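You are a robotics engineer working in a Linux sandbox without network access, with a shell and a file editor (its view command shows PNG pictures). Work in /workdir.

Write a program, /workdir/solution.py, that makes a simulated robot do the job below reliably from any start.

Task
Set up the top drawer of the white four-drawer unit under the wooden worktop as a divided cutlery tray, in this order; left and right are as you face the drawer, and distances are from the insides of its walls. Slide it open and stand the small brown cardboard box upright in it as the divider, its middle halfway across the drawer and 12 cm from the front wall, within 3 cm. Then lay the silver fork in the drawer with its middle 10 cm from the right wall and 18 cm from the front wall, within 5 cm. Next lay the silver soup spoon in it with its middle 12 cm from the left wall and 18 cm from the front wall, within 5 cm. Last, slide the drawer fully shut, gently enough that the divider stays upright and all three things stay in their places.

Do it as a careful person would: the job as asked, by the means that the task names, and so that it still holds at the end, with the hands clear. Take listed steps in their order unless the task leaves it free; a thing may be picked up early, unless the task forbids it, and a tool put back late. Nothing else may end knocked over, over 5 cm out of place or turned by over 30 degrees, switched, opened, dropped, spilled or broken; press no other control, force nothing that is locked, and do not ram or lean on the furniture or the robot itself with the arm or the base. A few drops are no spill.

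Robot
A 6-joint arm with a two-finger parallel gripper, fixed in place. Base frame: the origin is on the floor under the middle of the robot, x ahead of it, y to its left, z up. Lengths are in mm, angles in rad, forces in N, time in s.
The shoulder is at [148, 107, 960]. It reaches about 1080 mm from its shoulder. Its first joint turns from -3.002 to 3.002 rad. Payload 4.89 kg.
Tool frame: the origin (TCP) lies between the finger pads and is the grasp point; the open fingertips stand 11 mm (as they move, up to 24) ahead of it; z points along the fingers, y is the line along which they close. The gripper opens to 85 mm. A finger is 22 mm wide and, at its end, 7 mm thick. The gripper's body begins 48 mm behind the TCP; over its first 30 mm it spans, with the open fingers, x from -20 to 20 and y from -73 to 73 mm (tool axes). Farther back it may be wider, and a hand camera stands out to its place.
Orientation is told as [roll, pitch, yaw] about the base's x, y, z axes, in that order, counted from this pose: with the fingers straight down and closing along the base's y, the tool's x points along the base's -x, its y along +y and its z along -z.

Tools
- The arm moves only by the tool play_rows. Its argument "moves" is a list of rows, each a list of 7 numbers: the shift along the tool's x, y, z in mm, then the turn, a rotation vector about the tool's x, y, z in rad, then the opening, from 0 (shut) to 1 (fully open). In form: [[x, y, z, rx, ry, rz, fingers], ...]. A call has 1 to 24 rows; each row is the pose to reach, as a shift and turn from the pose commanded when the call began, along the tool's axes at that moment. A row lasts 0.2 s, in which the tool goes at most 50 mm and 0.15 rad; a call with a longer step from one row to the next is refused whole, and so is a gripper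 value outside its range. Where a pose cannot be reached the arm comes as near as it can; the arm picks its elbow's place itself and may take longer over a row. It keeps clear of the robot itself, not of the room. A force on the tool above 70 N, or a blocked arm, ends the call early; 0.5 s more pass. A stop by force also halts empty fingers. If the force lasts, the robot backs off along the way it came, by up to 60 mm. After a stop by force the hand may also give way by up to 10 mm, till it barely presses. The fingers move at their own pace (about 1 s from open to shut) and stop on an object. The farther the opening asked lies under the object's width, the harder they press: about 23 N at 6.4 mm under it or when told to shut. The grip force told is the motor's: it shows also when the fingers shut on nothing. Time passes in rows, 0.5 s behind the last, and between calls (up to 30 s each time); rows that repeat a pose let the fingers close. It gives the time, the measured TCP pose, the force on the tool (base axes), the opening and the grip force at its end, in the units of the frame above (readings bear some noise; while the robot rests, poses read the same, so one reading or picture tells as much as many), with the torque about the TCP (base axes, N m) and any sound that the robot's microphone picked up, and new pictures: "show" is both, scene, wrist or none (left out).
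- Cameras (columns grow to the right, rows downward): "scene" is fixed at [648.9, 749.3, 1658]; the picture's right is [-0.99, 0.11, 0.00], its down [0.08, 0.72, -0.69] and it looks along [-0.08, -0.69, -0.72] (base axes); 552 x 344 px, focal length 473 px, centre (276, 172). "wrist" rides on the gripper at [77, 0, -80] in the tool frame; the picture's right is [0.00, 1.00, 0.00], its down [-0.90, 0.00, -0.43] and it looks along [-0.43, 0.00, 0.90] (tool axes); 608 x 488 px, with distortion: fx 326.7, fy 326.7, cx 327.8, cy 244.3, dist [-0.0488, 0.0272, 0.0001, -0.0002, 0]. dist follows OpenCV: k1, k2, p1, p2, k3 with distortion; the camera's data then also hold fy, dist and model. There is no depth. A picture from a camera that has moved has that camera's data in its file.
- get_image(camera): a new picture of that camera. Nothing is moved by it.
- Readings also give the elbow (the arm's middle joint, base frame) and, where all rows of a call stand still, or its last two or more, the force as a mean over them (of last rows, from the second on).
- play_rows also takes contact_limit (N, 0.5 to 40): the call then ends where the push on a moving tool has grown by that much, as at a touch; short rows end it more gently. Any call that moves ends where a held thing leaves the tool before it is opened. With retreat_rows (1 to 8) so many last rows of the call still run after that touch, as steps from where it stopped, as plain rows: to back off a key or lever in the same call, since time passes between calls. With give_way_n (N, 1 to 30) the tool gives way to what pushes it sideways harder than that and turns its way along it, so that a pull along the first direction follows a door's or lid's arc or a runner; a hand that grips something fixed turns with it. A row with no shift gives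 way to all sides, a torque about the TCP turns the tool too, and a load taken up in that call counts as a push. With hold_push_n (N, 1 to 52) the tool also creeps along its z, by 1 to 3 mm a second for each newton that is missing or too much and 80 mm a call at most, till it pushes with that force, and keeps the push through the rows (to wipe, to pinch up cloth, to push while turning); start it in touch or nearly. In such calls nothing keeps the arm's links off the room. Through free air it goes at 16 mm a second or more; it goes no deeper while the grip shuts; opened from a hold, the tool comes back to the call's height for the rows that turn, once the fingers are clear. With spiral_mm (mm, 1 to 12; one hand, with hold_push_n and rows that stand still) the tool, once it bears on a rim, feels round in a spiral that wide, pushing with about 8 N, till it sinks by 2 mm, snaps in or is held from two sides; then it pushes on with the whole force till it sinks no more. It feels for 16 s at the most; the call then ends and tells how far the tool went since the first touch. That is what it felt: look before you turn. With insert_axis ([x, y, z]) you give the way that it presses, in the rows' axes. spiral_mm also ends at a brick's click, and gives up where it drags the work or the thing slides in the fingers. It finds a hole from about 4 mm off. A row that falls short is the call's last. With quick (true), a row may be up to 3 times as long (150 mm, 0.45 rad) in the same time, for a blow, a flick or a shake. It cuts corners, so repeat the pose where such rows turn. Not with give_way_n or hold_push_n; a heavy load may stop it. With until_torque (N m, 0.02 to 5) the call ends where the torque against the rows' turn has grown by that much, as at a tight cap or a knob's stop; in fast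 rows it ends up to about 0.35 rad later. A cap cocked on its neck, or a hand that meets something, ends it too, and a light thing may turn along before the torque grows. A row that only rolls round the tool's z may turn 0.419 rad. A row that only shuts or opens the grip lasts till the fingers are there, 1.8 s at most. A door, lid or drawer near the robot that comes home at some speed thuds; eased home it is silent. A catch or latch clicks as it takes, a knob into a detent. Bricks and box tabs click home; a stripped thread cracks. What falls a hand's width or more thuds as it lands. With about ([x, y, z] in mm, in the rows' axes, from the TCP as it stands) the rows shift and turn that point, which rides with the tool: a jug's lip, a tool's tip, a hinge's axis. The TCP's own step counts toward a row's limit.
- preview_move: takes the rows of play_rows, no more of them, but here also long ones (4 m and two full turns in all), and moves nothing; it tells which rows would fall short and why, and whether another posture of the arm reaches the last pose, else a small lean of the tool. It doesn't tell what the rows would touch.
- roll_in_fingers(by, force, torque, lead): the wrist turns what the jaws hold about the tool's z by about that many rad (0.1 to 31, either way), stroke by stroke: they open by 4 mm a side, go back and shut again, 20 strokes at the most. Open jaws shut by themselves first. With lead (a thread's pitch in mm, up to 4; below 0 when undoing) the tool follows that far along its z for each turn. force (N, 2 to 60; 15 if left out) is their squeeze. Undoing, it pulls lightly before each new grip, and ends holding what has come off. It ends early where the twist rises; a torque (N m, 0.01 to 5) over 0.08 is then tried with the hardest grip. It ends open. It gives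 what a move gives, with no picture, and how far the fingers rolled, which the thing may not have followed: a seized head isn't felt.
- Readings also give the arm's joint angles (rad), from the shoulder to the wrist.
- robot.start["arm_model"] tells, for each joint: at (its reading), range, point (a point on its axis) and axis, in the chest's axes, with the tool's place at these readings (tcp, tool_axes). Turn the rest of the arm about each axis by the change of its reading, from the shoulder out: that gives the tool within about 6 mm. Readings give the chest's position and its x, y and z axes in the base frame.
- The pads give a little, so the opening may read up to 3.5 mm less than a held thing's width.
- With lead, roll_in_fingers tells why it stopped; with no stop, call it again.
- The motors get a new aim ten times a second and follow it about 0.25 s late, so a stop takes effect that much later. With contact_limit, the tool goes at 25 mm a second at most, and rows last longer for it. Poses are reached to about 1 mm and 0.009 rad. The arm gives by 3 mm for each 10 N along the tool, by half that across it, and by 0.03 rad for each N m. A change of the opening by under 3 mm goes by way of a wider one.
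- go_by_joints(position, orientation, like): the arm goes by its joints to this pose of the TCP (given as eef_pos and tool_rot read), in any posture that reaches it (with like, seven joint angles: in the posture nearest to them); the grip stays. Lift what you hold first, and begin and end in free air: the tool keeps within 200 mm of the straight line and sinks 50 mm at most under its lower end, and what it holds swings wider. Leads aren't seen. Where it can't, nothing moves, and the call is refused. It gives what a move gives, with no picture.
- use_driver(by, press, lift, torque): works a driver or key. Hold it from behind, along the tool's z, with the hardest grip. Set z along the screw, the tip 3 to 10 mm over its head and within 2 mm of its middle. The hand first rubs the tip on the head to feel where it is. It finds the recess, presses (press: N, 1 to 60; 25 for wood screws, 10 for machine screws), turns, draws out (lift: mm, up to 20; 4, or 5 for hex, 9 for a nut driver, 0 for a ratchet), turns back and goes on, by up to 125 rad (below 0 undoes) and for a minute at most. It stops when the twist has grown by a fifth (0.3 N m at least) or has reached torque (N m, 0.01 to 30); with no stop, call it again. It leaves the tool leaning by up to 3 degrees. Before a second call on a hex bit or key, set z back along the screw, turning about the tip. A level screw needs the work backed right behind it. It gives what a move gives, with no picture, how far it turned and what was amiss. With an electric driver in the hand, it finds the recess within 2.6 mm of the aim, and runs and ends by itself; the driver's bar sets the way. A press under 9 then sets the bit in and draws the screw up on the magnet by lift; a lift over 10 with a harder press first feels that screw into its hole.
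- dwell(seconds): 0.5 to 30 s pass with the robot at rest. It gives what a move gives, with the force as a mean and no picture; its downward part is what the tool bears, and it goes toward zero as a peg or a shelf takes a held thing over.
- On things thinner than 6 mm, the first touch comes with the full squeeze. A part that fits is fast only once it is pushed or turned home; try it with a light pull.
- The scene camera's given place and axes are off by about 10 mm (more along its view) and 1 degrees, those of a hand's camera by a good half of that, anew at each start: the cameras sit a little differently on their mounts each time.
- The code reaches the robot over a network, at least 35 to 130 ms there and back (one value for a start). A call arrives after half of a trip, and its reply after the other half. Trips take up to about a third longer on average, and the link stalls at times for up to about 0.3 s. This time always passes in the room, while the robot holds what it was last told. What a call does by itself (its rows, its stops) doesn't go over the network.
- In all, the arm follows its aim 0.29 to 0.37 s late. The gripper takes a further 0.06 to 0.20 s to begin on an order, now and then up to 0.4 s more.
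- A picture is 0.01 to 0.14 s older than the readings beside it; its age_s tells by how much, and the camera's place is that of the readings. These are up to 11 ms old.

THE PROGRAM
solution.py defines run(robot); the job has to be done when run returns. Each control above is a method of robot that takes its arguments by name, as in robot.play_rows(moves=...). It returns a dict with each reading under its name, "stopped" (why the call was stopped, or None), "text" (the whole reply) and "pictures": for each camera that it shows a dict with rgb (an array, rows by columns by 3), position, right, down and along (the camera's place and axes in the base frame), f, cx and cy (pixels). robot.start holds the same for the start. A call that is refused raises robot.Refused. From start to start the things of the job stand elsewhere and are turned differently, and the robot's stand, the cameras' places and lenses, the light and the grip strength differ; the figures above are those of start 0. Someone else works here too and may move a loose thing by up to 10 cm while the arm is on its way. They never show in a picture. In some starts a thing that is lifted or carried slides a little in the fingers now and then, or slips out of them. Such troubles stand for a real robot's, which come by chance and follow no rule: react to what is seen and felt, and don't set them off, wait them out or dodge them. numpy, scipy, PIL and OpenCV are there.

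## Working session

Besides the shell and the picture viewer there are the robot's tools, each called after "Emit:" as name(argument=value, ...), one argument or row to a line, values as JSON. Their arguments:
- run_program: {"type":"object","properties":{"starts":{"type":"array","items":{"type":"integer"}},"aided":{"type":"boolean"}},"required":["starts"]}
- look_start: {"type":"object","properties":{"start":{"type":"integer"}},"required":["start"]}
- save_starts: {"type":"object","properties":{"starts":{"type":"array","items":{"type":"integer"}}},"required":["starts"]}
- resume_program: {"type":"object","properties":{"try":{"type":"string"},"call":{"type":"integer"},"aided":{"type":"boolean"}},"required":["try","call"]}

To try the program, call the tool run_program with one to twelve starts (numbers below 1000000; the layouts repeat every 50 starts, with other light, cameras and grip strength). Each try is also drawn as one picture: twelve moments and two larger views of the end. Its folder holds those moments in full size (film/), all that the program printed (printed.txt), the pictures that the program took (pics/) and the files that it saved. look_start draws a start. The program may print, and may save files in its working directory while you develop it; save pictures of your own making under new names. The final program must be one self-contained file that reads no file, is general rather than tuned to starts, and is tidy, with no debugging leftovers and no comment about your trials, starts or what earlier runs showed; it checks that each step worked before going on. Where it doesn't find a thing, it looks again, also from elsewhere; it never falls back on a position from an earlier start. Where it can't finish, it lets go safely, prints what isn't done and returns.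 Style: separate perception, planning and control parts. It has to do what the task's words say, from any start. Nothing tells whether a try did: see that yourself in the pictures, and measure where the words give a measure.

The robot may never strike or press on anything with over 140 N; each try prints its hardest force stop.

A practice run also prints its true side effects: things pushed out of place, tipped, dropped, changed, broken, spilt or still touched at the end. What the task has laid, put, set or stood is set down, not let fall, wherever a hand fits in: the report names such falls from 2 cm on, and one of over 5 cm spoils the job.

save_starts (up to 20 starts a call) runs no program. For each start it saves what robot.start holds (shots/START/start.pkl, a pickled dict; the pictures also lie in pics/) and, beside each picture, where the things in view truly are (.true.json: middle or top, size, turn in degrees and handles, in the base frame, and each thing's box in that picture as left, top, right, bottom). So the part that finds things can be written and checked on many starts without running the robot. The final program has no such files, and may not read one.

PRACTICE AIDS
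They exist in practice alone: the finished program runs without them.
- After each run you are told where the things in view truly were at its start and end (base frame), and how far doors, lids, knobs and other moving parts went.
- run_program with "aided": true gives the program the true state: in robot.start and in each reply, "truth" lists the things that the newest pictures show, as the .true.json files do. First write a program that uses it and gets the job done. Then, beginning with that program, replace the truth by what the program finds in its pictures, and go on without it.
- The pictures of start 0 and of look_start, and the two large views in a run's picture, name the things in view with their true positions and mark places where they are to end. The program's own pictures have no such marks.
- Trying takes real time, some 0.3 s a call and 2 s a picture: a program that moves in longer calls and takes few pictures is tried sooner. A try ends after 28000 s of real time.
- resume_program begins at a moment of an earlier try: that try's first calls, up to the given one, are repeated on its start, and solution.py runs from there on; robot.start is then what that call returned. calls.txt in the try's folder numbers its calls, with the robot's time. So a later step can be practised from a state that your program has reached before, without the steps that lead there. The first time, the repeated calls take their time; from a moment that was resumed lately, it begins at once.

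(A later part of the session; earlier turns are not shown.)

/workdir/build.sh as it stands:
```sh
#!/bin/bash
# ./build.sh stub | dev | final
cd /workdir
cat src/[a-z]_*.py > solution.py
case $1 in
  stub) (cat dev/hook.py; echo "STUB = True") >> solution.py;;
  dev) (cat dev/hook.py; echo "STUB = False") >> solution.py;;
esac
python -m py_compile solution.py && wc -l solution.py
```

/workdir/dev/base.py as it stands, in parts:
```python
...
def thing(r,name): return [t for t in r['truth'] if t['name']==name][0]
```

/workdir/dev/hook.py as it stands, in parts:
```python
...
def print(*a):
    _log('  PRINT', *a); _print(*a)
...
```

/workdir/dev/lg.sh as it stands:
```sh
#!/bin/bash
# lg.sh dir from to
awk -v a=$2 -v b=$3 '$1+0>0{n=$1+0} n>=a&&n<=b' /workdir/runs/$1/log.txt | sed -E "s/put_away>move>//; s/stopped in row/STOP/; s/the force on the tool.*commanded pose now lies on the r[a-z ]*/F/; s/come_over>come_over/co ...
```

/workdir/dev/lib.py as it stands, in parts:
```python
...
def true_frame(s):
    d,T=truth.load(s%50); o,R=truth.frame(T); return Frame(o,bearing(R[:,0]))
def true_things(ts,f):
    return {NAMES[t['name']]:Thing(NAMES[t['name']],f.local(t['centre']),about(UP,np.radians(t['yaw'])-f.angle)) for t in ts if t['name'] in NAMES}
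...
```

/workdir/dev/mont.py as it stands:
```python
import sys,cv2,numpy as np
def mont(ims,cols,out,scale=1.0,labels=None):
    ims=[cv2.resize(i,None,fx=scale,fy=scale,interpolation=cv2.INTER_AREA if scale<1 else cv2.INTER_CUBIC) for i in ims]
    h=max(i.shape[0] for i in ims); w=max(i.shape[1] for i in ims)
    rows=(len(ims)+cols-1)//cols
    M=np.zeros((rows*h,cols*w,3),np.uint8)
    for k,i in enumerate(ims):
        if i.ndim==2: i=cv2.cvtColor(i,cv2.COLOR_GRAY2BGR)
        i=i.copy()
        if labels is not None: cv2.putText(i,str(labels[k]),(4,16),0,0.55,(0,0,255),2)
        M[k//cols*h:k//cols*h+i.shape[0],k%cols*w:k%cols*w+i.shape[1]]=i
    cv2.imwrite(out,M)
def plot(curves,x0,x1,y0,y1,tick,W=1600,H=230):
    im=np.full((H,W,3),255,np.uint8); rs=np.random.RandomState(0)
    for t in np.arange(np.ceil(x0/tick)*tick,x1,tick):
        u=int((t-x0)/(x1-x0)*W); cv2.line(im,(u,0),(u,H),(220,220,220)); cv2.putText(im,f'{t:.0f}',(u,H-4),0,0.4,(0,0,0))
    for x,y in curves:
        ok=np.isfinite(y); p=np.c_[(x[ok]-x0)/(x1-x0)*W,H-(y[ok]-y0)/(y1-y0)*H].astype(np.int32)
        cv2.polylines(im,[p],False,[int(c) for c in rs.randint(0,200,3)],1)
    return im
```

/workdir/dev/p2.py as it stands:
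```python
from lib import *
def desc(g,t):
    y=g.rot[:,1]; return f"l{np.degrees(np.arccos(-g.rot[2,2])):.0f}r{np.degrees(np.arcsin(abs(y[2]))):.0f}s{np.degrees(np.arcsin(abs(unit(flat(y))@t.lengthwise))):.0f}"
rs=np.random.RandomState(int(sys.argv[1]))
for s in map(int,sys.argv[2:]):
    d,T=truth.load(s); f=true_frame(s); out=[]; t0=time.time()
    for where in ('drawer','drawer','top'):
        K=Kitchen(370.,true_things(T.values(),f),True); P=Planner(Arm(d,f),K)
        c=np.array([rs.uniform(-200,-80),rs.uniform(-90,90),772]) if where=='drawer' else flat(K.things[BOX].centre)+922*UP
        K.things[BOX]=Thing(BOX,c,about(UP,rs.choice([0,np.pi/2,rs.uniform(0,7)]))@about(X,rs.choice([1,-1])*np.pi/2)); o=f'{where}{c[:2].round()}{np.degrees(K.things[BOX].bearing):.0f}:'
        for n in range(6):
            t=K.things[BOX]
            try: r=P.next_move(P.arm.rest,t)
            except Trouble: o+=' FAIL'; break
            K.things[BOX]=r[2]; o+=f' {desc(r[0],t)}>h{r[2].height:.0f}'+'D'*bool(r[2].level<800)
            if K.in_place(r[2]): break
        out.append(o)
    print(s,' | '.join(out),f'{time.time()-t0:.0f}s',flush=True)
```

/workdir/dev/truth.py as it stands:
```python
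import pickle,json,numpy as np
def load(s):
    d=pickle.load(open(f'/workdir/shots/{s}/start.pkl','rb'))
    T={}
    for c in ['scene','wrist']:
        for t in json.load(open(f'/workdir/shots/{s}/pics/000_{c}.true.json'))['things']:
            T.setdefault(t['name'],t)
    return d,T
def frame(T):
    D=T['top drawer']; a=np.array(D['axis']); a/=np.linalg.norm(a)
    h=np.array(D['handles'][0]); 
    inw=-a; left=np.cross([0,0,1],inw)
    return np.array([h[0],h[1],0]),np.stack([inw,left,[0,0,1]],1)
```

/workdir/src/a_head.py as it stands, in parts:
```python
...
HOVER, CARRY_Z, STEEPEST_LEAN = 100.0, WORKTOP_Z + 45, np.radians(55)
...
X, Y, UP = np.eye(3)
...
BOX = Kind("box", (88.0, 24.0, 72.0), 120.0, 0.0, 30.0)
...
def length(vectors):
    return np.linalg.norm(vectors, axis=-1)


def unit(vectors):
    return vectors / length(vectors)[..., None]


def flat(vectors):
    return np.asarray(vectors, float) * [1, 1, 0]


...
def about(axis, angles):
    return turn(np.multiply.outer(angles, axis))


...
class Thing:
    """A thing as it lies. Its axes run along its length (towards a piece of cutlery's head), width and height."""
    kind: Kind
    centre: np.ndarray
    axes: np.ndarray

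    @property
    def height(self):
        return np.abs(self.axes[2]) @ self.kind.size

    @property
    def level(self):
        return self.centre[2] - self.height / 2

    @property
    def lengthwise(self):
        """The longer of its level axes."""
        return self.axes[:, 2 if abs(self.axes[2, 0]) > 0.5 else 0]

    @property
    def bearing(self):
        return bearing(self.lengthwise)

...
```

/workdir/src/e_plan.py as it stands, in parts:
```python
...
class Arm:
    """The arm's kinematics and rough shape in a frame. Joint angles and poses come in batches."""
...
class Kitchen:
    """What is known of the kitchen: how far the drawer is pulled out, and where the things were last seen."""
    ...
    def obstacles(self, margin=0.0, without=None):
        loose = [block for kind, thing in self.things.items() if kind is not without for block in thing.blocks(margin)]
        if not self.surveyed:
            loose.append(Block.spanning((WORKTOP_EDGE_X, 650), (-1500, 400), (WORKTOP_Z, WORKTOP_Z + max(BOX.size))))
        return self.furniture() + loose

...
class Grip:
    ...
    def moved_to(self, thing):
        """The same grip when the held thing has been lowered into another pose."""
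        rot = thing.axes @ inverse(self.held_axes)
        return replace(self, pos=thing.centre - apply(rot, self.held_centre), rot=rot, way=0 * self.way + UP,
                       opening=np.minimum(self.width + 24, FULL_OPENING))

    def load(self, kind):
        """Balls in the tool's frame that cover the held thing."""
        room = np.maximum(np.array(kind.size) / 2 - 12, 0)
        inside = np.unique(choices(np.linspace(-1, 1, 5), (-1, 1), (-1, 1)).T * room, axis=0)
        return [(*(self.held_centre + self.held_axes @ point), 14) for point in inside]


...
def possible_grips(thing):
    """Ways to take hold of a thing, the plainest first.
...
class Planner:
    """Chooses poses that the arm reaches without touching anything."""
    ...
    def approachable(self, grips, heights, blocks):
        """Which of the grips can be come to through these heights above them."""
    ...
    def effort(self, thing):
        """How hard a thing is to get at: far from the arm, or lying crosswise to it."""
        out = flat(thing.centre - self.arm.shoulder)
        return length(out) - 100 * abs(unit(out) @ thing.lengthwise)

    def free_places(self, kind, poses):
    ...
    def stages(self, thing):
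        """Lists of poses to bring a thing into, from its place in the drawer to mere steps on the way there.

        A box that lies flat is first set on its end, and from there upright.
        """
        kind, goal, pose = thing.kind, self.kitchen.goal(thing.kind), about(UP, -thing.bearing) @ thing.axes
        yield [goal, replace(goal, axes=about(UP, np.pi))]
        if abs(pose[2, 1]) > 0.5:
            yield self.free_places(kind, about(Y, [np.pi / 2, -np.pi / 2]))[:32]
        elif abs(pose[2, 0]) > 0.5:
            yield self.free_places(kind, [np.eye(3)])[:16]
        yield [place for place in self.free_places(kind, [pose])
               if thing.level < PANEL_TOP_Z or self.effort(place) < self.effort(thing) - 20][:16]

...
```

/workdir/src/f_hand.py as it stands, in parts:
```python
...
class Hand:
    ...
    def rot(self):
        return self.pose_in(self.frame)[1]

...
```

```bash
cd /workdir; dev/lg.sh 012_start3 0 200
```

```text
1 1.7 look_round>find_furniture 1  pos 561.6 146.8 1156.5 F 0.1 0.2 0.1 w 85.3 ff 0.1  
2 shot 0 scene look_round>find_furniture stock 764.0 -471.0 946.0 -135 0 fork 902.0 -355.0 921.0 -126 0 soup  780.0 -655.0 919.0 105 0
FRAME error 0.6 1.0 0.0 0.43 mount 0.0 0.0 0.0 0.0 0.0 0.0
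3 7.6 look_round>survey>shots_from>face>travel 18  pos 77.7 -221.5 1134.7 F 0.3 -0.4 0.3 w 85.3 ff 0.1  
4 shot 1 wrist look_round>survey>shots_from stock 169.1 -186.1 946.0 -90 0 fork 186.0 -6.6 921.0 -81 0 soup  309.6 -305.9 919.0 150 0
5 11.9 look_round>survey>shots_from>face>travel 15  pos 85.7 52.3 1144.2 F -0.6 -0.6 0.1 w 85.3 ff 0.1  
6 shot 2 wrist look_round>survey>shots_from stock 169.1 -186.1 946.0 -90 0 fork 186.0 -6.6 921.0 -81 0 soup  309.6 -305.9 919.0 150 0
7 17.1 look_round>survey>shots_from>face>travel 20  pos 38.7 -22.8 1135.6 F -0.8 -0.1 0.2 w 85.3 ff 0.1  
8 shot 3 wrist look_round>survey>shots_from stock 169.1 -186.1 946.0 -90 0 fork 186.0 -6.6 921.0 -81 0 soup  309.6 -305.9 919.0 150 0
9 21.6 look_round>survey>shots_from>face>travel 16  pos 106.8 -54.4 1131.0 F 0.9 -0.9 -0.3 w 85.3 ff 0.0  
10 shot 4 wrist look_round>survey>shots_from stock 169.1 -186.1 946.0 -90 0 fork 186.0 -6.6 921.0 -81 0 soup  309.6 -305.9 919.0 150 0
FRAME error 0.5 1.0 0.0 0.09 mount -7.4 3.1 -5.4 0.13 0.41 0.55
11 28.6 look_round>find_drawer>shots_from>face>travel 24  pos -92.5 -40.9 1029.7 F -0.1 -0.1 0.3 w 85.3 ff 0.1  
12 31.0 look_round>find_drawer>shots_from>face>travel 8  pos -138.7 -17.4 907.6 F -0.4 -0.1 0.1 w 85.3 ff 0.0  
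13 shot 5 wrist look_round>find_drawer>shots_from stock 170.3 -185.1 946.0 -90 0 fork 186.1 -5.5 921.0 -81 0 soup  311.5 -304.1 919.0 150 0
FRAME error 0.5 -0.0 0.0 0.09 mount -7.4 3.1 -5.4 0.13 0.41 0.55
  SEEN box 171.5 -183.5 946.0 -90 72 fork 186.3 -3.6 921.0 -81 22
  SEEN fork 186.4 -2.3 921.0 -81 22
  SEEN box 171.1 -183.3 946.0 -91 72 spoon 313.5 -303.6 919.0 150 18 fork 186.2 -2.4 921.0 -82 22
  SEEN box 171.2 -182.9 946.0 -90 72 spoon 312.4 -302.9 919.0 150 18
14 50.8 open>travel 23  pos -56.1 0.3 817.6 F 0.7 0.6 0.0 w 44.6 ff 0.0  
15 54.2 open>stroke 13 3.0 pos -0.6 -0.3 795.7 F -0.1 0.4 0.4 w 44.6 ff 0.0  
16 55.9 open>stroke 1  pos -0.6 -0.3 795.7 F 0.3 1.0 -0.3 w 11.3 ff 24.6  
17 61.5 open>stroke 24  pos -285.3 0.1 795.7 F 4.1 0.8 1.7 w 11.3 ff 24.6  
18 63.7 open>stroke 7  pos -371.1 0.1 795.9 F 5.0 3.8 4.4 w 11.3 ff 24.8  
19 66.1 open 1  pos -371.1 0.1 795.9 F -0.2 0.4 0.0 w 44.1 ff 0.1  
20 68.0 open 6  pos -428.6 -0.6 816.1 F 0.1 -0.0 -0.1 w 44.1 ff 0.1  
21 74.1 open_drawer>look_into_drawer>shots_from>face>travel 24  pos -212.6 19.3 1103.5 F 0.6 0.1 0.4 w 85.4 ff 0.1  
22 shot 6 wrist open_drawer>look_into_drawer>shots_from stock 170.3 -184.1 946.0 -90 0 fork 186.1 -4.5 921.0 -81 0 soup  311.5 -303.1 919.0 150 0
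23 78.4 travel 14  pos 169.7 -182.8 1055.6 F 0.2 0.2 -0.3 w 58.3 ff 0.0  
  PLAN box lean0 roll0 skew0 w58 pick 171.2 -182.9 956.0 wary True
24 79.3 take>take 1 3.0 pos 171.1 -183.0 1055.4 F -0.4 -0.6 0.1 w 58.3 ff 0.2  
25 shot 7 wrist take>take stock 170.3 -184.1 946.0 -90 0 fork 186.1 -4.5 921.0 -81 0 soup  311.5 -303.1 919.0 150 0
26 84.3 take>take 20 3.0 pos 172.1 -183.1 956.6 F -0.4 -0.8 -1.1 w 58.3 ff 0.0  
27 shot 8 wrist take>take stock 170.3 -184.1 946.0 -90 0 fork 186.1 -4.5 921.0 -81 0 soup  311.5 -303.1 919.0 150 0
28 86.2 take>take 1  pos 172.0 -183.0 956.8 F -0.1 -0.1 0.2 w 23.6 ff 25.0  
29 87.9 take>take 5  pos 170.4 -182.5 1000.1 F 0.4 0.7 -1.2 w 23.6 ff 24.9  
30 92.5 carry>travel 19  pos -182.7 0.5 1000.4 F -0.4 0.0 -0.6 w 23.6 ff 24.9  
  PLACE -184.0 0.0 806.0 goal -184.0 0.0 796.0 0 72
31 98.1 set_down>set_down 24 3.0 pos -183.3 0.1 880.8 F 0.1 0.4 -0.7 w 23.6 ff 24.7  
32 101.4 set_down>set_down 13 3.0 pos -185.0 0.5 816.2 F 0.3 -0.7 -1.4 w 23.6 ff 24.7  
33 103.5 set_down>set_down 12 2.5 pos -183.5 0.2 807.0 F -0.2 -0.6 0.4 w 23.6 ff 24.4 STOP 7: F
34 104.8 set_down>set_down 1  pos -183.5 0.2 807.0 F -0.4 0.1 -0.3 w 48.2 ff 0.1  
35 107.0 set_down>set_down 7  pos -184.5 0.5 906.1 F 0.1 -0.4 -0.1 w 48.2 ff 0.0  
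36 109.0 put_away>search>shots_from>face>travel 4  pos -216.9 -2.0 970.3 F 0.1 0.4 0.1 w 85.0 ff 0.1  
37 shot 9 wrist put_away>search>shots_from stock -183.0 0.3 795.0 1 0 fork 186.1 -4.5 921.0 -81 0 soup  311.5 -303.1 919.0 150 0
  SEEN box -181.4 2.2 796.0 180 72
38 115.4 travel 17  pos 184.5 -32.1 1036.1 F 0.1 -0.9 -1.0 w 48.7 ff 0.1  
  PLAN fork lean30 roll0 skew12 w49 pick 185.9 -6.2 936.3 wary True
39 116.3 take>take 1 3.0 pos 184.8 -32.6 1036.6 F -0.6 0.1 -0.3 w 48.7 ff 0.0  
40 shot 10 wrist take>take stock -183.0 0.3 795.0 1 0 fork 186.1 -4.5 921.0 -81 0 soup  311.5 -303.1 919.0 150 0
41 121.5 take>take 20 3.0 pos 185.1 -7.4 944.5 F -1.1 -0.8 0.0 w 48.7 ff 0.0  
42 shot 11 wrist take>take stock -183.0 0.3 795.0 1 0 fork 186.1 -4.5 921.0 -81 0 soup  311.5 -303.1 919.0 150 0
43 123.9 take>take 9 2.5 pos 185.7 -7.1 933.8 F 0.4 -0.2 -0.4 w 48.7 ff 0.0 STOP 8: F
44 125.0 take>take 1  pos 185.8 -6.6 937.4 F -0.4 0.8 -0.1 w 48.7 ff 0.0  
45 126.7 take>take 1  pos 185.8 -6.6 937.5 F 0.9 -0.4 -0.1 w 7.8 ff 24.5  
46 128.5 take>take 5  pos 185.7 -17.9 981.4 F 0.6 -0.6 0.0 w 7.8 ff 24.9  
47 132.7 carry>travel 17  pos -128.2 -122.1 981.1 F 0.4 -0.4 -0.1 w 7.8 ff 25.1  
  PLACE -127.7 -123.0 786.3 goal -124.0 -123.0 771.0 180 22
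48 138.3 set_down>set_down 24 3.0 pos -128.2 -123.6 862.1 F -1.2 0.6 -0.4 w 7.8 ff 24.8  
49 141.7 set_down>set_down 13 3.0 pos -126.3 -122.4 796.1 F 0.2 0.1 -0.7 w 7.8 ff 24.8  
50 143.7 set_down>set_down 11 2.5 pos -127.0 -122.9 787.3 F 0.2 -0.2 -0.1 w 7.8 ff 24.9 STOP 7: F
51 145.3 set_down>set_down 1  pos -127.0 -122.9 787.3 F -0.1 0.1 0.3 w 33.8 ff 0.0  
52 147.4 set_down>set_down 7  pos -128.3 -122.9 885.7 F 0.1 -0.4 0.0 w 33.8 ff 0.1  
53 150.4 put_away>search>shots_from>face>travel 9  pos -91.0 -122.3 946.7 F -0.5 -0.2 -0.5 w 85.3 ff 0.1  
54 shot 12 wrist put_away>search>shots_from stock -183.0 0.3 795.0 1 0 fork -123.8 -122.8 770.0 180 0 soup  311.5 -303.1 919.0 150 0
  SEEN box -182.9 0.5 796.0 1 72 fork -121.7 -122.2 771.0 179 22
55 157.0 travel 13  pos 286.5 -286.7 1033.0 F -0.1 0.3 0.1 w 43.3 ff 0.0  
  PLAN spoon lean30 roll0 skew0 w43 pick 309.1 -301.0 936.3 wary True
56 158.0 take>take 1 3.0 pos 285.7 -287.1 1036.3 F 0.6 0.1 -0.6 w 43.3 ff 0.1  
57 shot 13 wrist take>take stock -183.0 0.3 795.0 1 0 fork -123.8 -122.8 770.0 180 0 soup  311.5 -303.1 919.0 150 0
58 163.2 take>take 20 3.0 pos 307.6 -299.2 946.0 F 0.3 -0.4 0.1 w 43.3 ff 0.0  
59 shot 14 wrist take>take stock -183.0 0.3 795.0 1 0 fork -123.8 -122.8 770.0 180 0 soup  311.5 -303.1 919.0 150 0
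60 165.8 take>take 9 2.5 pos 308.4 -301.0 934.6 F 1.0 -0.4 1.6 w 43.3 ff 0.0 STOP 9: F
61 166.9 take>take 1  pos 309.2 -300.2 937.5 F -0.8 0.4 0.0 w 43.3 ff 0.1  
62 168.6 take>take 1  pos 309.2 -300.1 937.3 F 0.9 -0.5 0.6 w 7.6 ff 24.4  
63 170.4 take>take 5  pos 297.5 -296.0 981.2 F 0.4 -1.0 -0.6 w 7.6 ff 24.8  
64 176.0 carry>travel 24  pos -46.9 80.8 986.7 F 0.1 -1.0 -0.8 w 7.6 ff 24.9  
65 177.6 carry>travel 4  pos -127.2 102.1 981.4 F -1.1 -0.4 -0.7 w 7.6 ff 24.9  
  PLACE -127.7 103.0 786.3 goal -124.0 103.0 769.0 180 18
66 183.1 set_down>set_down 24 3.0 pos -127.9 103.1 864.4 F 0.2 0.1 -0.9 w 7.6 ff 24.8  
67 186.7 set_down>set_down 14 3.0 pos -128.0 103.6 795.7 F -0.3 -0.6 -0.5 w 7.6 ff 24.4  
68 188.8 set_down>set_down 11 2.5 pos -127.9 103.3 786.7 F -0.2 -0.8 0.1 w 7.6 ff 25.6 STOP 7: F
69 190.3 set_down>set_down 1  pos -127.9 103.3 786.7 F 0.5 0.8 0.4 w 32.8 ff 0.1  
70 192.5 set_down>set_down 7  pos -128.7 103.0 886.3 F 0.4 0.3 -0.6 w 32.8 ff 0.0  
71 195.7 put_away>search>shots_from>face>travel 10  pos -94.5 118.5 944.0 F -0.3 -1.0 -0.2 w 85.0 ff 0.1  
72 shot 15 wrist put_away>search>shots_from stock -183.0 0.3 795.0 1 0 fork -123.8 -122.8 770.0 180 0 soup  -124.1 102.8 769.0 180 4
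  SEEN box -182.6 0.3 796.0 0 72 spoon -123.3 103.2 769.0 179 18 fork -121.3 -118.8 771.0 178 22
73 200.8 check_tray>search>shots_from>face>travel 4  pos -147.7 17.7 970.2 F 0.2 0.9 -0.5 w 85.0 ff 0.0  
74 shot 16 wrist check_tray>search>shots_from stock -183.0 0.3 795.0 1 0 fork -123.8 -122.8 770.0 180 0 soup  -124.1 102.8 769.0 180 4
  SEEN box -182.3 0.0 796.0 1 72 spoon -124.7 101.0 769.0 -180 18 fork -121.2 -121.8 771.0 180 22
75 205.3 check_tray>search>shots_from>face>travel 5  pos -86.1 -120.4 945.6 F 0.4 0.1 -0.7 w 85.0 ff 0.1  
76 shot 17 wrist check_tray>search>shots_from stock -183.0 0.3 795.0 1 0 fork -123.8 -122.8 770.0 180 0 soup  -124.1 102.8 769.0 180 4
  SEEN box -182.4 -0.2 796.0 0 72 fork -120.9 -124.1 771.0 180 22 spoon -121.3 98.0 769.0 -179 18
77 211.2 check_tray>search>shots_from>face>travel 7  pos -92.9 113.1 945.3 F -0.6 0.7 0.1 w 85.0 ff 0.2  
78 shot 18 wrist check_tray>search>shots_from stock -183.0 0.3 795.0 1 0 fork -123.8 -122.8 770.0 180 0 soup  -124.1 102.8 769.0 180 4
  SEEN box -182.7 0.6 796.0 1 72 spoon -124.7 103.6 769.0 179 18 fork -120.8 -118.4 771.0 178 22
79 216.7 shut_drawer>look_into_drawer>shots_from>face>travel 6  pos -151.7 17.0 1104.5 F -0.1 0.4 -0.2 w 85.0 ff 0.2  
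80 shot 19 wrist shut_drawer>look_into_drawer>shots_from stock -183.0 0.3 795.0 1 0 fork -123.8 -122.8 770.0 180 0 soup  -124.1 102.8 769.0 180 4
81 223.2 shut>travel 23  pos -430.1 -1.2 816.0 F 0.6 -1.0 -0.3 w 43.9 ff 0.1  
82 226.6 shut>stroke 13 3.0 pos -371.0 0.7 796.3 F -0.4 0.4 0.3 w 43.9 ff 0.1  
83 228.6 shut>stroke 1  pos -371.1 0.7 795.8 F -0.2 -0.4 0.4 w 11.7 ff 24.7  
84 234.1 shut>stroke 24  pos -88.6 0.3 795.6 F -2.9 -2.8 0.5 w 11.7 ff 24.6  
85 236.1 shut>stroke 6  pos -19.8 0.1 795.9 F -3.7 -8.1 -0.8 w 11.7 ff 24.4  
86 239.2 shut>stroke 18 9 pos -0.5 0.0 795.7 F -4.3 -5.0 0.7 w 11.7 ff 25.1 STOP 12: Fheard: click
87 241.2 shut 1  pos -0.5 0.0 795.6 F -1.0 0.0 0.2 w 43.8 ff 0.0  
88 243.1 shut 6  pos -56.8 2.5 816.1 F -0.8 -0.1 0.7 w 43.8 ff 0.0  
89 248.2 shut_drawer>face>travel 20  pos -137.8 -16.9 907.7 F 0.1 0.6 -0.2 w 85.1 ff 0.0  
  PRINT The cutlery tray is set up and the drawer is shut.
cpu 44
```

View /workdir/runs/012_start4/film.png

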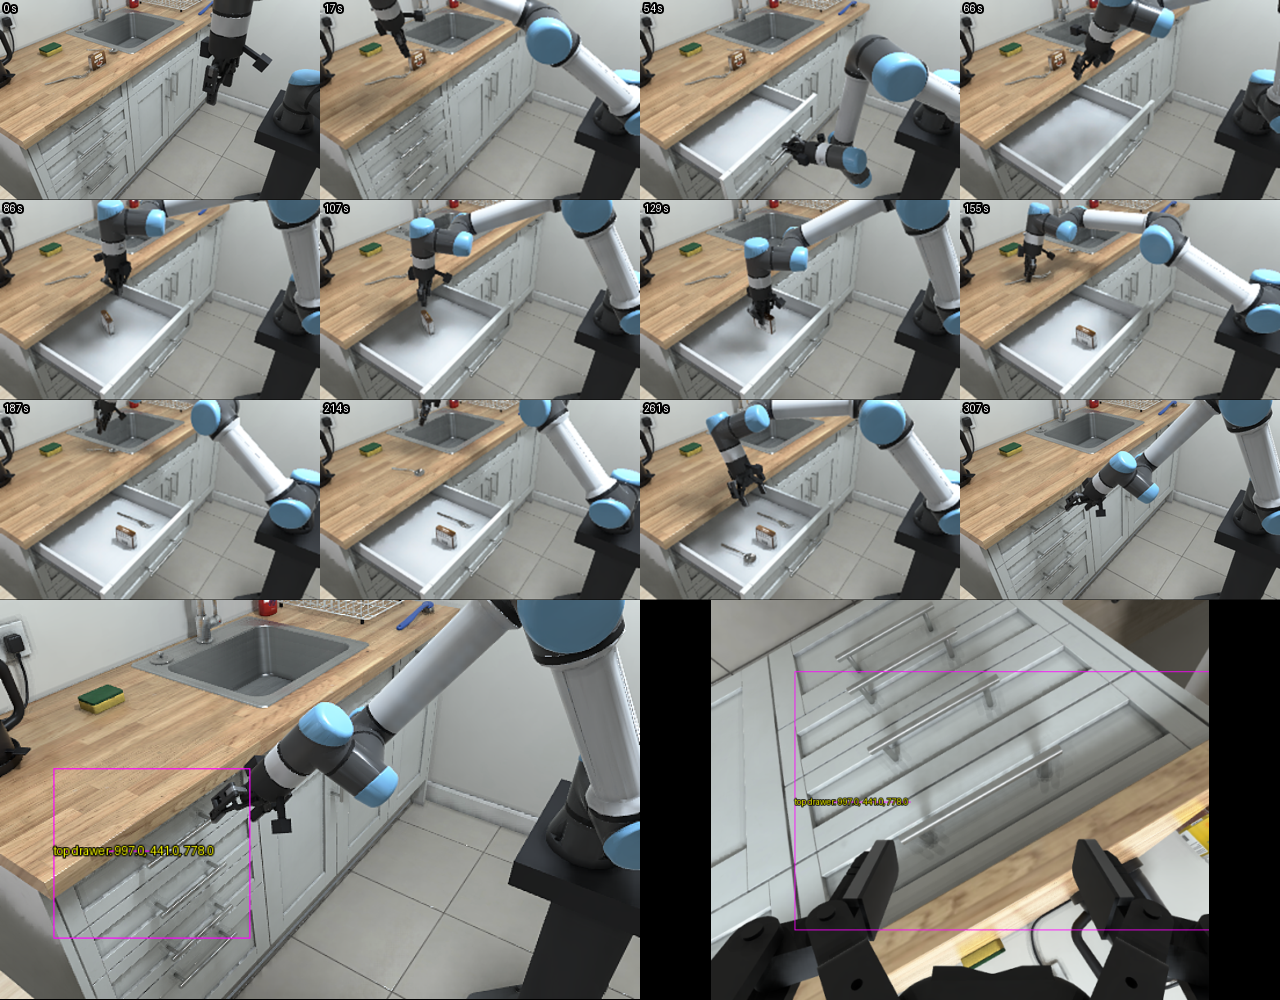

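```bash
cd /workdir && dev/lg.sh 012_start4 20 100 | cut -c1-170
```

```text
20 60.4 open 6  pos -427.1 0.7 817.1 F -0.0 -0.5 -0.2 w 44.1 ff 0.0  
21 65.5 open_drawer>look_into_drawer>shots_from>face>travel 20  pos -218.0 0.3 1103.6 F -0.4 -0.5 0.3 w 85.2 ff 0.1  
22 shot 6 wrist open_drawer>look_into_drawer>shots_from stock 139.8 -199.6 946.0 -90 0 fork 169.5 -47.7 921.0 -122 0 soup  237.3 -328.0 919.0 -160 0
23 70.7 travel 15  pos 131.7 -196.2 1056.9 F -0.5 0.3 -0.4 w 65.2 ff 0.0  
  PLAN box lean10 roll10 skew0 w65 pick 139.8 -198.6 956.0 wary True
24 71.6 take>take 1 3.0 pos 131.0 -198.8 1056.5 F -0.4 -0.4 0.2 w 65.2 ff 0.1  
25 shot 7 wrist take>take stock 139.8 -199.6 946.0 -90 0 fork 169.5 -47.7 921.0 -122 0 soup  237.3 -328.0 919.0 -160 0
26 77.7 take>take 21 3.0 pos 140.3 -199.2 956.5 F 0.9 -0.1 -0.2 w 65.2 ff 0.0  
27 shot 8 wrist take>take stock 139.8 -199.6 946.0 -90 0 fork 169.5 -47.7 921.0 -122 0 soup  237.3 -328.0 919.0 -160 0
28 79.6 take>take 1  pos 140.2 -199.2 956.8 F 0.6 0.6 1.5 w 23.7 ff 35.8  
29 81.4 take>take 5  pos 135.8 -198.9 999.7 F -0.9 -0.8 -0.8 w 23.7 ff 35.9  
30 85.7 carry>travel 18  pos -163.0 -5.3 1004.3 F -0.5 -0.4 0.8 w 0.0 ff 29.1 STOP 18: the held thing left the tool heard: thud
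  PRINT The box needs another go: a move was cut short STOP 18: the held thing left the tool.
31 87.0 put_away>let_go 1  pos -162.0 -5.7 1004.0 F -0.4 0.1 0.1 w 23.9 ff 0.0  
32 90.3 put_away>let_go 13 8 pos -162.7 -5.5 1063.9 F -0.9 -0.2 1.1 w 23.9 ff 0.2  
33 93.4 put_away>search>shots_from>face>travel 10  pos 108.7 -185.9 1120.9 F 0.1 -0.1 -0.9 w 84.7 ff 0.2  
34 shot 9 wrist put_away>search>shots_from stock -62.4 -23.7 795.0 -26 0 fork 169.5 -47.7 921.0 -122 0 soup  237.3 -328.0 919.0 -160 0
  SEEN spoon 237.1 -326.9 919.0 -161 18 fork 170.3 -48.4 921.0 -122 22
35 98.6 put_away>search>shots_from>face>travel 11  pos -172.9 -1.7 1014.7 F -1.0 0.4 -0.8 w 84.7 ff 0.0  
36 shot 10 wrist put_away>search>shots_from stock -62.4 -23.7 795.0 -26 0 fork 169.5 -47.7 921.0 -122 0 soup  237.3 -328.0 919.0 -160 0
  SEEN box -63.0 -22.5 796.0 -26 72
37 106.8 travel 24  pos -88.3 -12.4 941.0 F 0.6 -0.2 -1.0 w 58.1 ff 0.1  
38 109.3 travel 9  pos -63.4 -23.0 914.9 F 1.2 0.5 0.4 w 58.1 ff 0.1  
  PLAN box lean0 roll0 skew0 w58 pick -63.0 -22.5 815.0 wary True
39 110.2 take>take 1 3.0 pos -63.2 -21.5 914.8 F 0.0 0.1 -0.1 w 58.1 ff 0.1  
40 shot 11 wrist take>take stock -62.4 -23.7 795.0 -26 0 fork 169.5 -47.7 921.0 -122 0 soup  237.3 -328.0 919.0 -160 0
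41 115.2 take>take 20 3.0 pos -62.6 -22.7 815.3 F -0.1 -0.2 0.0 w 58.1 ff 0.0  
42 shot 12 wrist take>take stock -62.4 -23.7 795.0 -26 0 fork 169.5 -47.7 921.0 -122 0 soup  237.3 -328.0 919.0 -160 0
43 117.2 take>take 1  pos -62.6 -22.7 815.4 F -0.5 -0.7 -0.6 w 23.6 ff 35.0  
44 122.0 take>take 20  pos -63.1 -23.2 1009.9 F 0.2 0.6 -0.5 w 23.6 ff 35.8  
45 123.9 carry>travel 6  pos -182.3 -0.5 1010.3 F -1.5 -0.4 -0.3 w 23.6 ff 35.9  
  PLACE -182.5 0.0 815.0 goal -182.5 0.0 796.0 0 72
46 129.4 set_down>set_down 24 3.0 pos -181.5 0.6 892.6 F 0.5 0.9 -1.5 w 23.6 ff 35.8  
47 132.9 set_down>set_down 14 3.0 pos -182.6 0.1 824.7 F -0.9 0.4 -0.7 w 23.6 ff 35.7  
48 135.4 set_down>set_down 11 2.5 pos -182.2 0.4 812.3 F -0.1 0.4 0.0 w 23.6 ff 35.5 STOP 9: F
49 136.7 set_down>set_down 1  pos -182.2 0.5 812.4 F 0.2 0.8 0.2 w 48.4 ff 0.0  
50 138.8 set_down>set_down 7  pos -183.3 -0.6 915.1 F 0.0 0.2 0.4 w 49.0 ff 0.0  
51 141.3 put_away>search>shots_from>face>travel 7  pos -154.0 14.3 970.5 F 0.7 -0.2 0.5 w 84.8 ff 0.0  
52 shot 13 wrist put_away>search>shots_from stock -181.3 0.8 795.0 1 0 fork 169.5 -47.7 921.0 -122 0 soup  237.3 -328.0 919.0 -160 0
  SEEN box -181.3 1.3 796.0 0 72
53 146.9 travel 10  pos 160.3 -65.6 1036.5 F -0.0 -0.5 0.0 w 43.5 ff 0.1  
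  PLAN fork lean20 roll0 skew0 w43 pick 169.5 -49.7 936.3 wary True
54 147.9 take>take 1 3.0 pos 160.1 -64.3 1036.6 F 0.3 0.5 0.4 w 43.5 ff 0.0  
55 shot 14 wrist take>take stock -181.3 0.8 795.0 1 0 fork 169.5 -47.7 921.0 -122 0 soup  237.3 -328.0 919.0 -160 0
56 152.6 take>take 19 3.0 pos 168.2 -50.4 943.6 F 0.2 0.3 0.6 w 43.5 ff 0.1  
57 shot 15 wrist take>take stock -181.3 0.8 795.0 1 0 fork 169.5 -47.7 921.0 -122 0 soup  237.3 -328.0 919.0 -160 0
58 154.9 take>take 8 2.5 pos 168.6 -50.6 934.4 F -0.9 -0.1 1.2 w 43.5 ff 0.0 STOP 7: F
59 155.8 take>take 1  pos 169.4 -50.1 937.5 F 0.2 -0.4 -0.7 w 43.5 ff 0.1  
60 157.5 take>take 1  pos 169.7 -49.7 937.8 F 0.2 0.1 -0.1 w 7.5 ff 35.9  
61 159.2 take>take 5  pos 165.7 -56.1 980.3 F -0.7 -0.3 -0.5 w 7.5 ff 35.6  
62 162.8 carry>travel 14  pos -124.3 -124.6 981.8 F -0.9 -0.3 -0.5 w 7.5 ff 35.3  
  PLACE -124.1 -123.0 786.3 goal -122.5 -123.0 771.0 180 22
63 168.3 set_down>set_down 24 3.0 pos -123.5 -123.5 865.6 F 0.2 -0.6 -0.9 w 7.5 ff 36.2  
64 171.9 set_down>set_down 14 3.0 pos -124.5 -123.9 796.1 F -0.3 0.3 -0.2 w 7.5 ff 36.0  
65 173.6 set_down>set_down 11 2.5 pos -124.1 -123.3 788.9 F 0.1 -0.2 0.8 w 7.3 ff 35.9 STOP 6: F
66 175.2 set_down>set_down 1  pos -124.0 -123.2 789.0 F -0.4 0.2 -0.1 w 33.1 ff 0.2  
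67 177.3 set_down>set_down 7  pos -124.0 -123.9 886.1 F -0.2 0.5 -0.3 w 33.1 ff 0.0  
68 180.0 put_away>search>shots_from>face>travel 8  pos -90.6 -122.2 946.3 F 0.2 -0.2 -0.3 w 85.1 ff 0.0  
69 shot 16 wrist put_away>search>shots_from stock -181.3 0.8 795.0 1 0 fork -120.8 -123.5 770.0 180 0 soup  237.3 -328.0 919.0 -160 0
  SEEN box -182.2 1.2 796.0 0 72 fork -120.3 -123.0 771.0 179 22
70 186.5 travel 12  pos 218.5 -333.6 1034.6 F -1.1 0.3 0.1 w 43.5 ff 0.1  
  PLAN spoon lean20 roll0 skew0 w43 pick 235.6 -327.4 936.3 wary True
71 187.5 take>take 1 3.0 pos 219.4 -332.6 1036.4 F 0.1 0.3 -0.2 w 43.5 ff 0.0  
72 shot 17 wrist take>take stock -181.3 0.8 795.0 1 0 fork -120.8 -123.5 770.0 180 0 soup  237.3 -328.0 919.0 -160 0
73 192.2 take>take 19 3.0 pos 234.8 -328.4 944.4 F 1.0 -0.0 -0.3 w 43.5 ff 0.1  
74 shot 18 wrist take>take stock -181.3 0.8 795.0 1 0 fork -120.8 -123.5 770.0 180 0 soup  237.3 -328.0 919.0 -160 0
75 194.7 take>take 9 2.5 pos 235.3 -327.6 934.5 F -0.1 0.4 0.7 w 43.5 ff 0.1 STOP 8: F
76 195.6 take>take 1  pos 235.3 -327.8 937.5 F 0.6 0.7 -0.2 w 43.5 ff 0.0  
77 197.4 take>take 1  pos 235.3 -327.8 937.5 F -0.2 0.0 -1.2 w 8.0 ff 35.6  
78 199.1 take>take 5  pos 228.1 -330.2 980.9 F 0.3 -0.3 0.3 w 8.0 ff 36.2  
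79 202.9 carry>travel 24  pos 87.8 -66.5 980.3 F 0.1 1.7 -1.1 w 0.0 ff 29.1 STOP 16: the held thing left the tool 
  PRINT The spoon needs another go: a move was cut short STOP 16: the held thing left the tool.
80 204.4 put_away>let_go 1  pos 88.6 -68.4 980.3 F -1.2 -0.2 0.4 w 24.1 ff 0.0  
81 207.7 put_away>let_go 13 8 pos 80.1 -69.9 1039.8 F 0.7 -0.1 0.3 w 24.1 ff 0.1  
82 213.6 put_away>search>shots_from>face>travel 24  pos 199.6 -319.6 1089.9 F -0.0 -1.1 0.3 w 85.2 ff 0.1  
83 214.7 put_away>search>shots_from>face>travel 2  pos 206.3 -341.1 1093.1 F 0.3 -0.6 0.2 w 85.2 ff 0.0  
84 shot 19 wrist put_away>search>shots_from stock -181.3 0.8 795.0 1 0 fork -120.8 -123.5 770.0 180 0 soup  146.1 -138.6 919.0 -168 17
  SEEN spoon 146.5 -141.0 919.0 -168 18
85 221.5 travel 24  pos 144.5 -157.6 1040.1 F -0.1 -0.3 0.0 w 43.5 ff 0.1  
86 222.7 travel 2  pos 137.4 -141.8 1035.2 F -0.5 -0.3 -0.8 w 43.5 ff 0.0  
  PLAN spoon lean10 roll0 skew0 w43 pick 146.0 -141.1 935.5 wary True
87 223.6 take>take 1 3.0 pos 137.4 -143.1 1035.7 F -0.5 -0.9 -0.2 w 43.5 ff 0.0  
88 shot 20 wrist take>take stock -181.3 0.8 795.0 1 0 fork -120.8 -123.5 770.0 180 0 soup  146.1 -138.6 919.0 -168 17
89 228.4 take>take 19 3.0 pos 144.6 -141.0 943.8 F 0.8 -0.5 0.3 w 43.5 ff 0.1  
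90 shot 21 wrist take>take stock -181.3 0.8 795.0 1 0 fork -120.8 -123.5 770.0 180 0 soup  146.1 -138.6 919.0 -168 17
91 230.8 take>take 9 2.5 pos 145.8 -141.3 933.7 F 0.6 0.6 0.6 w 43.5 ff 0.0 STOP 8: F
92 231.7 take>take 1  pos 145.1 -140.2 936.7 F 0.8 -0.1 0.2 w 43.5 ff 0.1  
93 233.4 take>take 1  pos 145.4 -140.6 936.5 F -0.0 -0.2 0.2 w 7.4 ff 35.9  
94 235.2 take>take 5  pos 141.6 -142.0 980.5 F 0.1 0.1 -1.0 w 7.4 ff 36.0  
95 239.4 carry>travel 17  pos -122.4 101.7 980.0 F -0.5 0.9 -1.4 w 7.4 ff 35.4  
  PLACE -123.0 103.0 785.5 goal -122.5 103.0 769.0 180 18
96 244.9 set_down>set_down 24 3.0 pos -123.9 102.8 860.1 F 0.2 -0.5 0.0 w 7.4 ff 36.2  
97 248.2 set_down>set_down 13 3.0 pos -122.3 103.4 795.0 F -0.3 0.1 -0.7 w 7.4 ff 35.7  
98 250.4 set_down>set_down 11 2.5 pos -123.0 102.8 785.9 F -0.6 -0.1 0.3 w 7.4 ff 35.7 STOP 8: F
99 251.9 set_down>set_down 1  pos -122.9 102.8 785.9 F -0.2 0.1 -0.3 w 32.7 ff 0.0  
100 254.0 set_down>set_down 7  pos -123.1 102.5 885.3 F 0.2 0.2 0.0 w 32.7 ff 0.1  
```

```bash
cd /workdir/dev && export OMP_NUM_THREADS=1 OPENBLAS_NUM_THREADS=1 && (timeout 500 python p2.py 1 0 1 2 3 > /tmp/a.txt & timeout 500 python p2.py 2 4 5 6 7 > /tmp/b.txt; wait); cat /tmp/a.txt /tmp/b.txt
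```

```text
0 drawer[-150.   40.]90: l38r0s0>h88 l49r0s0>h72D | drawer[-172.  -19.]0: l38r0s0>h88 l49r0s0>h72D | top[  99. -103.]0: l38r0s0>h88 l49r0s0>h72D 12s
1 drawer[-162.    4.]0: l10r0s0>h24 l38r0s0>h88 l39r10s0>h72 l0r0s0>h72D | drawer[-136.   75.]90: l38r0s0>h88 l49r0s0>h72D | top[  78. -161.]17: l38r0s0>h88 l39r10s0>h72 l0r0s0>h72D 25s
2 drawer[-114.   54.]90: l38r0s0>h88 l49r0s0>h72D | drawer[-96.  59.]-27: l0r0s0>h24 l38r0s0>h88 FAIL | top[ 193. -163.]-91: l38r0s0>h88 FAIL 36s
3 drawer[-151.  -54.]0: l38r0s0>h88 l49r0s0>h72D | drawer[-100.  -87.]0: l0r0s0>h24 l38r0s0>h88 FAIL | top[ 171. -184.]120: l38r0s0>h88 l49r0s0>h72D 23s
4 drawer[-148.  -85.]-140: l38r0s0>h88 FAIL | drawer[-150.  -31.]90: l38r0s0>h88 l49r0s0>h72D | top[ 140. -199.]120: l38r0s0>h88 FAIL 25s
5 drawer[-125.    5.]0: l0r0s0>h24 l38r0s0>h88 FAIL | drawer[-178.   51.]-17: l0r0s0>h24 l38r0s0>h88 FAIL | top[ 108. -170.]90: l38r0s0>h88 FAIL 47s
6 drawer[-139.  -78.]172: l0r0s0>h24 l38r0s0>h88 l49r0s0>h72D | drawer[-141.   12.]90: l38r0s0>h88 l49r0s0>h72D | top[ 194. -117.]0: l38r0s0>h88 FAIL 25s
7 drawer[-144.   28.]90: l38r0s0>h88 FAIL | drawer[-105.   14.]65: l38r0s0>h88 FAIL | top[  60. -199.]0: l38r0s0>h88 l49r0s0>h72D 20s
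```

```bash
cd /workdir/dev && cat > p3.py <<'E'
from lib import *
s=7
d,T=truth.load(s); f=true_frame(s)
K=Kitchen(370.,true_things(T.values(),f),True); P=Planner(Arm(d,f),K)
print('shoulder',P.arm.shoulder.round())
for yaw in range(0,360,30):
    t=Thing(BOX,np.array([80,-120.,954]),about(UP,np.radians(yaw))@about(Y,np.pi/2)); K.things[BOX]=t
    g=possible_grips(t); ok=P.approachable(g,(0,HOVER/2,HOVER),K.obstacles(4)); g=g[ok]
    pitch=np.degrees(np.arcsin(g.rot[:,:,2]@t.lengthwise))
    out=[]
    for y2 in range(0,360,30):
        goal=Thing(BOX,np.array([80,-120.,946]),about(UP,np.radians(y2)))
        blocks, top = K.obstacles(4, without=BOX) + goal.blocks(), CARRY_Z - goal.level
        out.append(int(P.approachable(g.moved_to(goal), (0, top), blocks).sum()))
    print(yaw,round(np.degrees(t.bearing)),len(g.pos),(pitch>34).sum(),(pitch<-34).sum(),out)
E
python p3.py
```

```text
shoulder [-692.  -41.  960.]
0 0 2038 356 0 [0, 0, 0, 0, 0, 0, 0, 0, 0, 0, 0, 0]
30 30 2644 460 0 [16, 16, 12, 12, 0, 0, 0, 0, 0, 12, 12, 8]
60 60 2696 448 128 [124, 124, 114, 114, 0, 0, 0, 0, 16, 114, 114, 70]
90 90 2776 264 392 [372, 372, 352, 352, 0, 0, 0, 0, 112, 352, 352, 224]
120 120 2648 26 460 [452, 452, 426, 426, 0, 0, 0, 0, 124, 426, 426, 270]
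150 150 1994 0 352 [346, 346, 332, 332, 0, 0, 0, 0, 94, 332, 332, 164]
180 180 2038 0 356 [350, 350, 336, 336, 0, 0, 0, 0, 96, 336, 336, 168]
210 -150 2644 0 460 [452, 452, 426, 426, 0, 0, 0, 0, 124, 426, 426, 270]
240 -120 2696 128 448 [416, 416, 394, 394, 0, 0, 0, 0, 120, 394, 394, 250]
270 -90 2776 392 264 [260, 260, 244, 244, 0, 0, 0, 0, 68, 244, 244, 154]
300 -60 2648 460 26 [46, 46, 40, 40, 0, 0, 0, 0, 0, 40, 40, 24]
330 -30 1994 352 0 [0, 0, 0, 0, 0, 0, 0, 0, 0, 0, 0, 0]
```

```bash
cd /workdir && python - <<'E'
s=open('src/e_plan.py').read()
s=s.replace('''        """How hard a thing is to get at: far from the arm, or lying crosswise to it."""
        out = flat(thing.centre - self.arm.shoulder)
        return length(out) - 100 * abs(unit(out) @ thing.lengthwise)
''','''        """How hard a thing is to get at: far from the arm, crosswise to it, or on its end with its top turned away."""
        out = flat(thing.centre - self.arm.shoulder)
        facing = unit(out) @ thing.lengthwise
        return length(out) + 100 * (facing if thing.on_end else -abs(facing))
''')
s=s.replace('''        elif abs(pose[2, 0]) > 0.5:
''','''        elif thing.on_end:
''')
open('src/e_plan.py','w').write(s)
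s=open('src/a_head.py').read()
s=s.replace('''    @property
    def lengthwise(self):
        """The longer of its level axes."""
        return self.axes[:, 2 if abs(self.axes[2, 0]) > 0.5 else 0]
''','''    @property
    def on_end(self):
        return abs(self.axes[2, 0]) > 0.5

    @property
    def lengthwise(self):
        """The longer of its level axes."""
        return self.axes[:, 2 if self.on_end else 0]
''')
open('src/a_head.py','w').write(s)
E
cd dev; export OMP_NUM_THREADS=1 OPENBLAS_NUM_THREADS=1 && (timeout 560 python p2.py 1 $(seq 0 2 24) > /tmp/a.txt & timeout 560 python p2.py 2 $(seq 1 2 25) > /tmp/b.txt; wait); cat /tmp/a.txt /tmp/b.txt | sed 's/drawer/d/g; s/r0s0//g; s/  */ /g'
```

```text
0 d[-150. 40.]90: l38>h88 l49>h72D | d[-172. -19.]0: l38>h88 l49>h72D | top[ 99. -103.]0: l38>h88 l49>h72D 14s
2 d[-162. 4.]0: l38>h88 l49>h72D | d[-136. 75.]90: l38>h88 l49>h72D | top[ 193. -163.]17: l38>h88 l49>h72D 12s
4 d[-114. 54.]90: l38>h88 l49>h72D | d[-96. 59.]-27: l38>h88 l49>h72D | top[ 140. -199.]-91: l38>h88 l49>h72D 12s
6 d[-151. -54.]0: l38>h88 l49>h72D | d[-100. -87.]0: l0>h24 l38>h88 l49>h72D | top[ 194. -117.]120: l38>h88 l49>h72D 15s
8 d[-173. -77.]-172: l38>h88 l38>h72 l22r10s0>h72D | d[-186. 4.]34: l38>h88 l38>h72 l22r10s0>h72D | top[ 95. -71.]5: l38>h88 l38>h72 l22r10s0>h72D 19s
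10 d[-130. 12.]0: l0>h24 l38>h88 l49>h72D | d[-169. -48.]90: l38>h88 l49>h72D | top[ 135. -169.]0: l38>h88 l49>h72D 10s
12 d[-108. -82.]56: l38>h88 l38>h72 l20>h72D | d[-196. 69.]0: l38>h88 l38>h72 l20>h72D | top[107. -71.]0: l38>h88 l38>h72 l20>h72D 12s
14 d[-180. 77.]139: l38>h88 l49>h72D | d[-113. 69.]90: l38>h88 l49>h72D | top[ 193. -100.]0: l38>h88 l49>h72D 7s
16 d[-92. -13.]27: l10>h24 l38>h88 l49>h72D | d[-125. -69.]21: l10>h24 l38>h88 l49>h72D | top[ 186. -179.]-128: FAIL 15s
18 d[-172. 73.]90: l38>h88 l49>h72D | d[-182. 14.]90: l38>h88 l49>h72D | top[ 159. -156.]90: l38>h88 l49>h72D 9s
20 d[-144. -42.]90: l38>h88 l49>h72D | d[-192. -5.]90: l38>h88 l49>h72D | top[ 179. -172.]-174: l38>h88 l49>h72D 6s
22 d[-139. -52.]20: l0>h24 l38>h88 l49>h72D | d[-179. -19.]0: l38>h88 l49>h72D | top[ 101. -152.]90: l38>h88 l49>h72D 13s
24 d[-172. 84.]0: l38>h88 l50r10s15>h72D | d[-189. 13.]0: l38>h88 l50r10s15>h72D | top[ 131. -160.]90: l38>h88 l50r10s15>h72D 13s
1 d[-148. -85.]-140: l38>h88 l49>h72D | d[-150. -31.]90: l38>h88 l49>h72D | top[ 78. -161.]120: l38>h88 l49>h72D 13s
3 d[-125. 5.]0: l0>h24 l38>h88 l49>h72D | d[-178. 51.]-17: l38>h88 l49>h72D | top[ 171. -184.]90: l38>h88 l49>h72D 19s
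5 d[-139. -78.]172: l0>h24 l38>h88 l38>h72 l0>h72D | d[-141. 12.]90: l38>h88 l38>h72 l0>h72D | top[ 108. -170.]0: l38>h88 l38>h72 l0>h72D 29s
7 d[-144. 28.]90: l38>h88 l49>h72D | d[-105. 14.]65: l38>h88 l49>h72D | top[ 60. -199.]0: l38>h88 l49>h72D 10s
9 d[-81. -33.]104: l38>h88 l49>h72D | d[-158. -6.]110: l38>h88 l49>h72D | top[ 96. -115.]-33: l38>h88 l49>h72D 7s
11 d[-101. 3.]90: l38>h88 l42r20s15>h72 l10r10s0>h72D | d[-148. 70.]0: l0>h24 l38>h88 l42r20s15>h72 l10r10s0>h72D | top[ 103. -200.]-119: FAIL 22s
13 d[-180. -37.]90: l38>h88 l49>h72D | d[-195. 87.]90: l38>h88 l49>h72D | top[ 194. -141.]-138: l38>h88 l49>h72D 8s
15 d[-153. 77.]90: l38>h88 l49>h72D | d[-104. -42.]-126: lnan>h24 l38>h88 l49>h72D | top[ 147. -165.]-94: l38>h88 l49>h72D 12s
17 d[-150. -27.]-139: l38>h88 l49>h72D | d[-162. -82.]90: l38>h88 l49>h72D | top[ 87. -216.]86: FAIL 9s
19 d[-123. 29.]68: l38>h88 l49>h72D | d[-107. -66.]90: l38>h88 l49>h72D | top[ 99. -218.]0: l38>h88 l49>h72D 8s
21 d[-174. 55.]0: l38>h88 l49>h72D | d[-90. -14.]-143: l0>h24 l38>h88 l49>h72D | top[ 120. -160.]0: l38>h88 l49>h72D 14s
23 d[-99. 7.]90: l38>h88 l49>h72D | d[-167. 79.]-174: l38>h88 l49>h72D | top[ 73. -153.]0: l38>h88 l49>h72D 10s
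25 d[-179. 3.]-7: l38>h88 l49>h72D | d[-143. 9.]0: l0>h24 l38>h88 l49>h72D | top[110. -57.]90: l38>h88 l49>h72D 13s/workdir/dev/p2.py:3: RuntimeWarning: invalid value encountered in arccos
  y=g.rot[:,1]; return f"l{np.degrees(np.arccos(-g.rot[2,2])):.0f}r{np.degrees(np.arcsin(abs(y[2]))):.0f}s{np.degrees(np.arcsin(abs(unit(flat(y))@t.lengthwise))):.0f}"
```

```bash
cd /workdir && cat > dev/sum.py <<'E'
import sys,glob,re,ast,numpy as np
# summary of dev runs: sum.py 013
N={'stock':'box','fork':'fork','soup ':'spoon'}
for d in sorted(sum((glob.glob(f'/workdir/runs/{p}_start*') for p in sys.argv[1:]),[]),key=lambda d:(d.split('/')[-1][:3],int(d.split('start')[1]))):
    try: L=open(d+'/log.txt').read().split('\n')
    except OSError: print(d,'no log'); continue
    truth={}; last={}; bad=[]; fe=''; plans=[]; shots=0; worst=0; pull=0
    for l in L:
        m=re.match(r'(\d+) shot (\d+) \w+ (\S+) (\[.*\])$',l)
        if m:
            shots+=1; n=m[2]; truth={N[t[0]]:t[1:] for t in ast.literal_eval(m[4])}
            if 'shut' not in m[3] or truth: last.update(truth)
        elif l.startswith('FRAME'): fe=l.split('error')[1].split('mount')[0].replace(' ','')
        elif l.startswith('  SEEN'):
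            for name,c,yaw,h in ast.literal_eval(l[7:]):
                t=truth.get(name) or last.get(name)
                if t:
                    e=np.linalg.norm(np.subtract(c,t[0])); a=abs((yaw-t[1]+90)%180-90) if name=='box' else abs((yaw-t[1]+180)%360-180)
                    if e>9 or (a>8 and t[2]<30): bad.append(f'{name}@{n}:{e:.0f}mm,{a}d')
                    else: worst=max(worst,e)
        elif l.startswith('  PLAN'):
            w=l.split(); plans.append(w[1][0]+w[2][4:]+('r'+w[3][4:])*(w[3]!='roll0')+('s'+w[4][4:])*(w[4]!='skew0'))
        elif l.startswith('  PRINT') and 'set up' not in l: plans.append('!')
        elif '>stroke' in l and 'open_drawer' in l: pull=-float(l.split('pos [')[1].split(',')[0]); pull+=47.3*(float(l.split('pos [')[1].split(']')[0].split(',')[2])>830)
    G={'box':(187.5,0),'fork':(247.5,-123),'spoon':(247.5,103)}
    end=' '.join(f"{k[0]}({last[k][0][0]+pull-G[k][0]:.0f},{last[k][0][1]-G[k][1]:.0f},{last[k][0][2]:.0f},t{last[k][2]})" for k in G if k in last)
    print(d.split('/')[-1].replace('start',''),fe,f'sh{shots}',L[-2].replace(' ',''),' '.join(plans),'|',end,f'| e{worst:.0f}',*bad)
E
python dev/sum.py 012; ./build.sh dev
```

```text
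012_3 [0.5,-0.0,0.0]0.09 sh20 cpu44 b0 f30s12 s30 | b(1,0,795,t0) f(-0,0,770,t0) s(-0,-0,769,t4) | e6
012_4 [-0.7,-0.0,0.0]0.24 sh27 cpu44 b10r10 ! b0 f20 s20 ! s10 | b(1,1,795,t0) f(2,-0,770,t0) s(0,-0,769,t4) | e5
1471 solution.py
```

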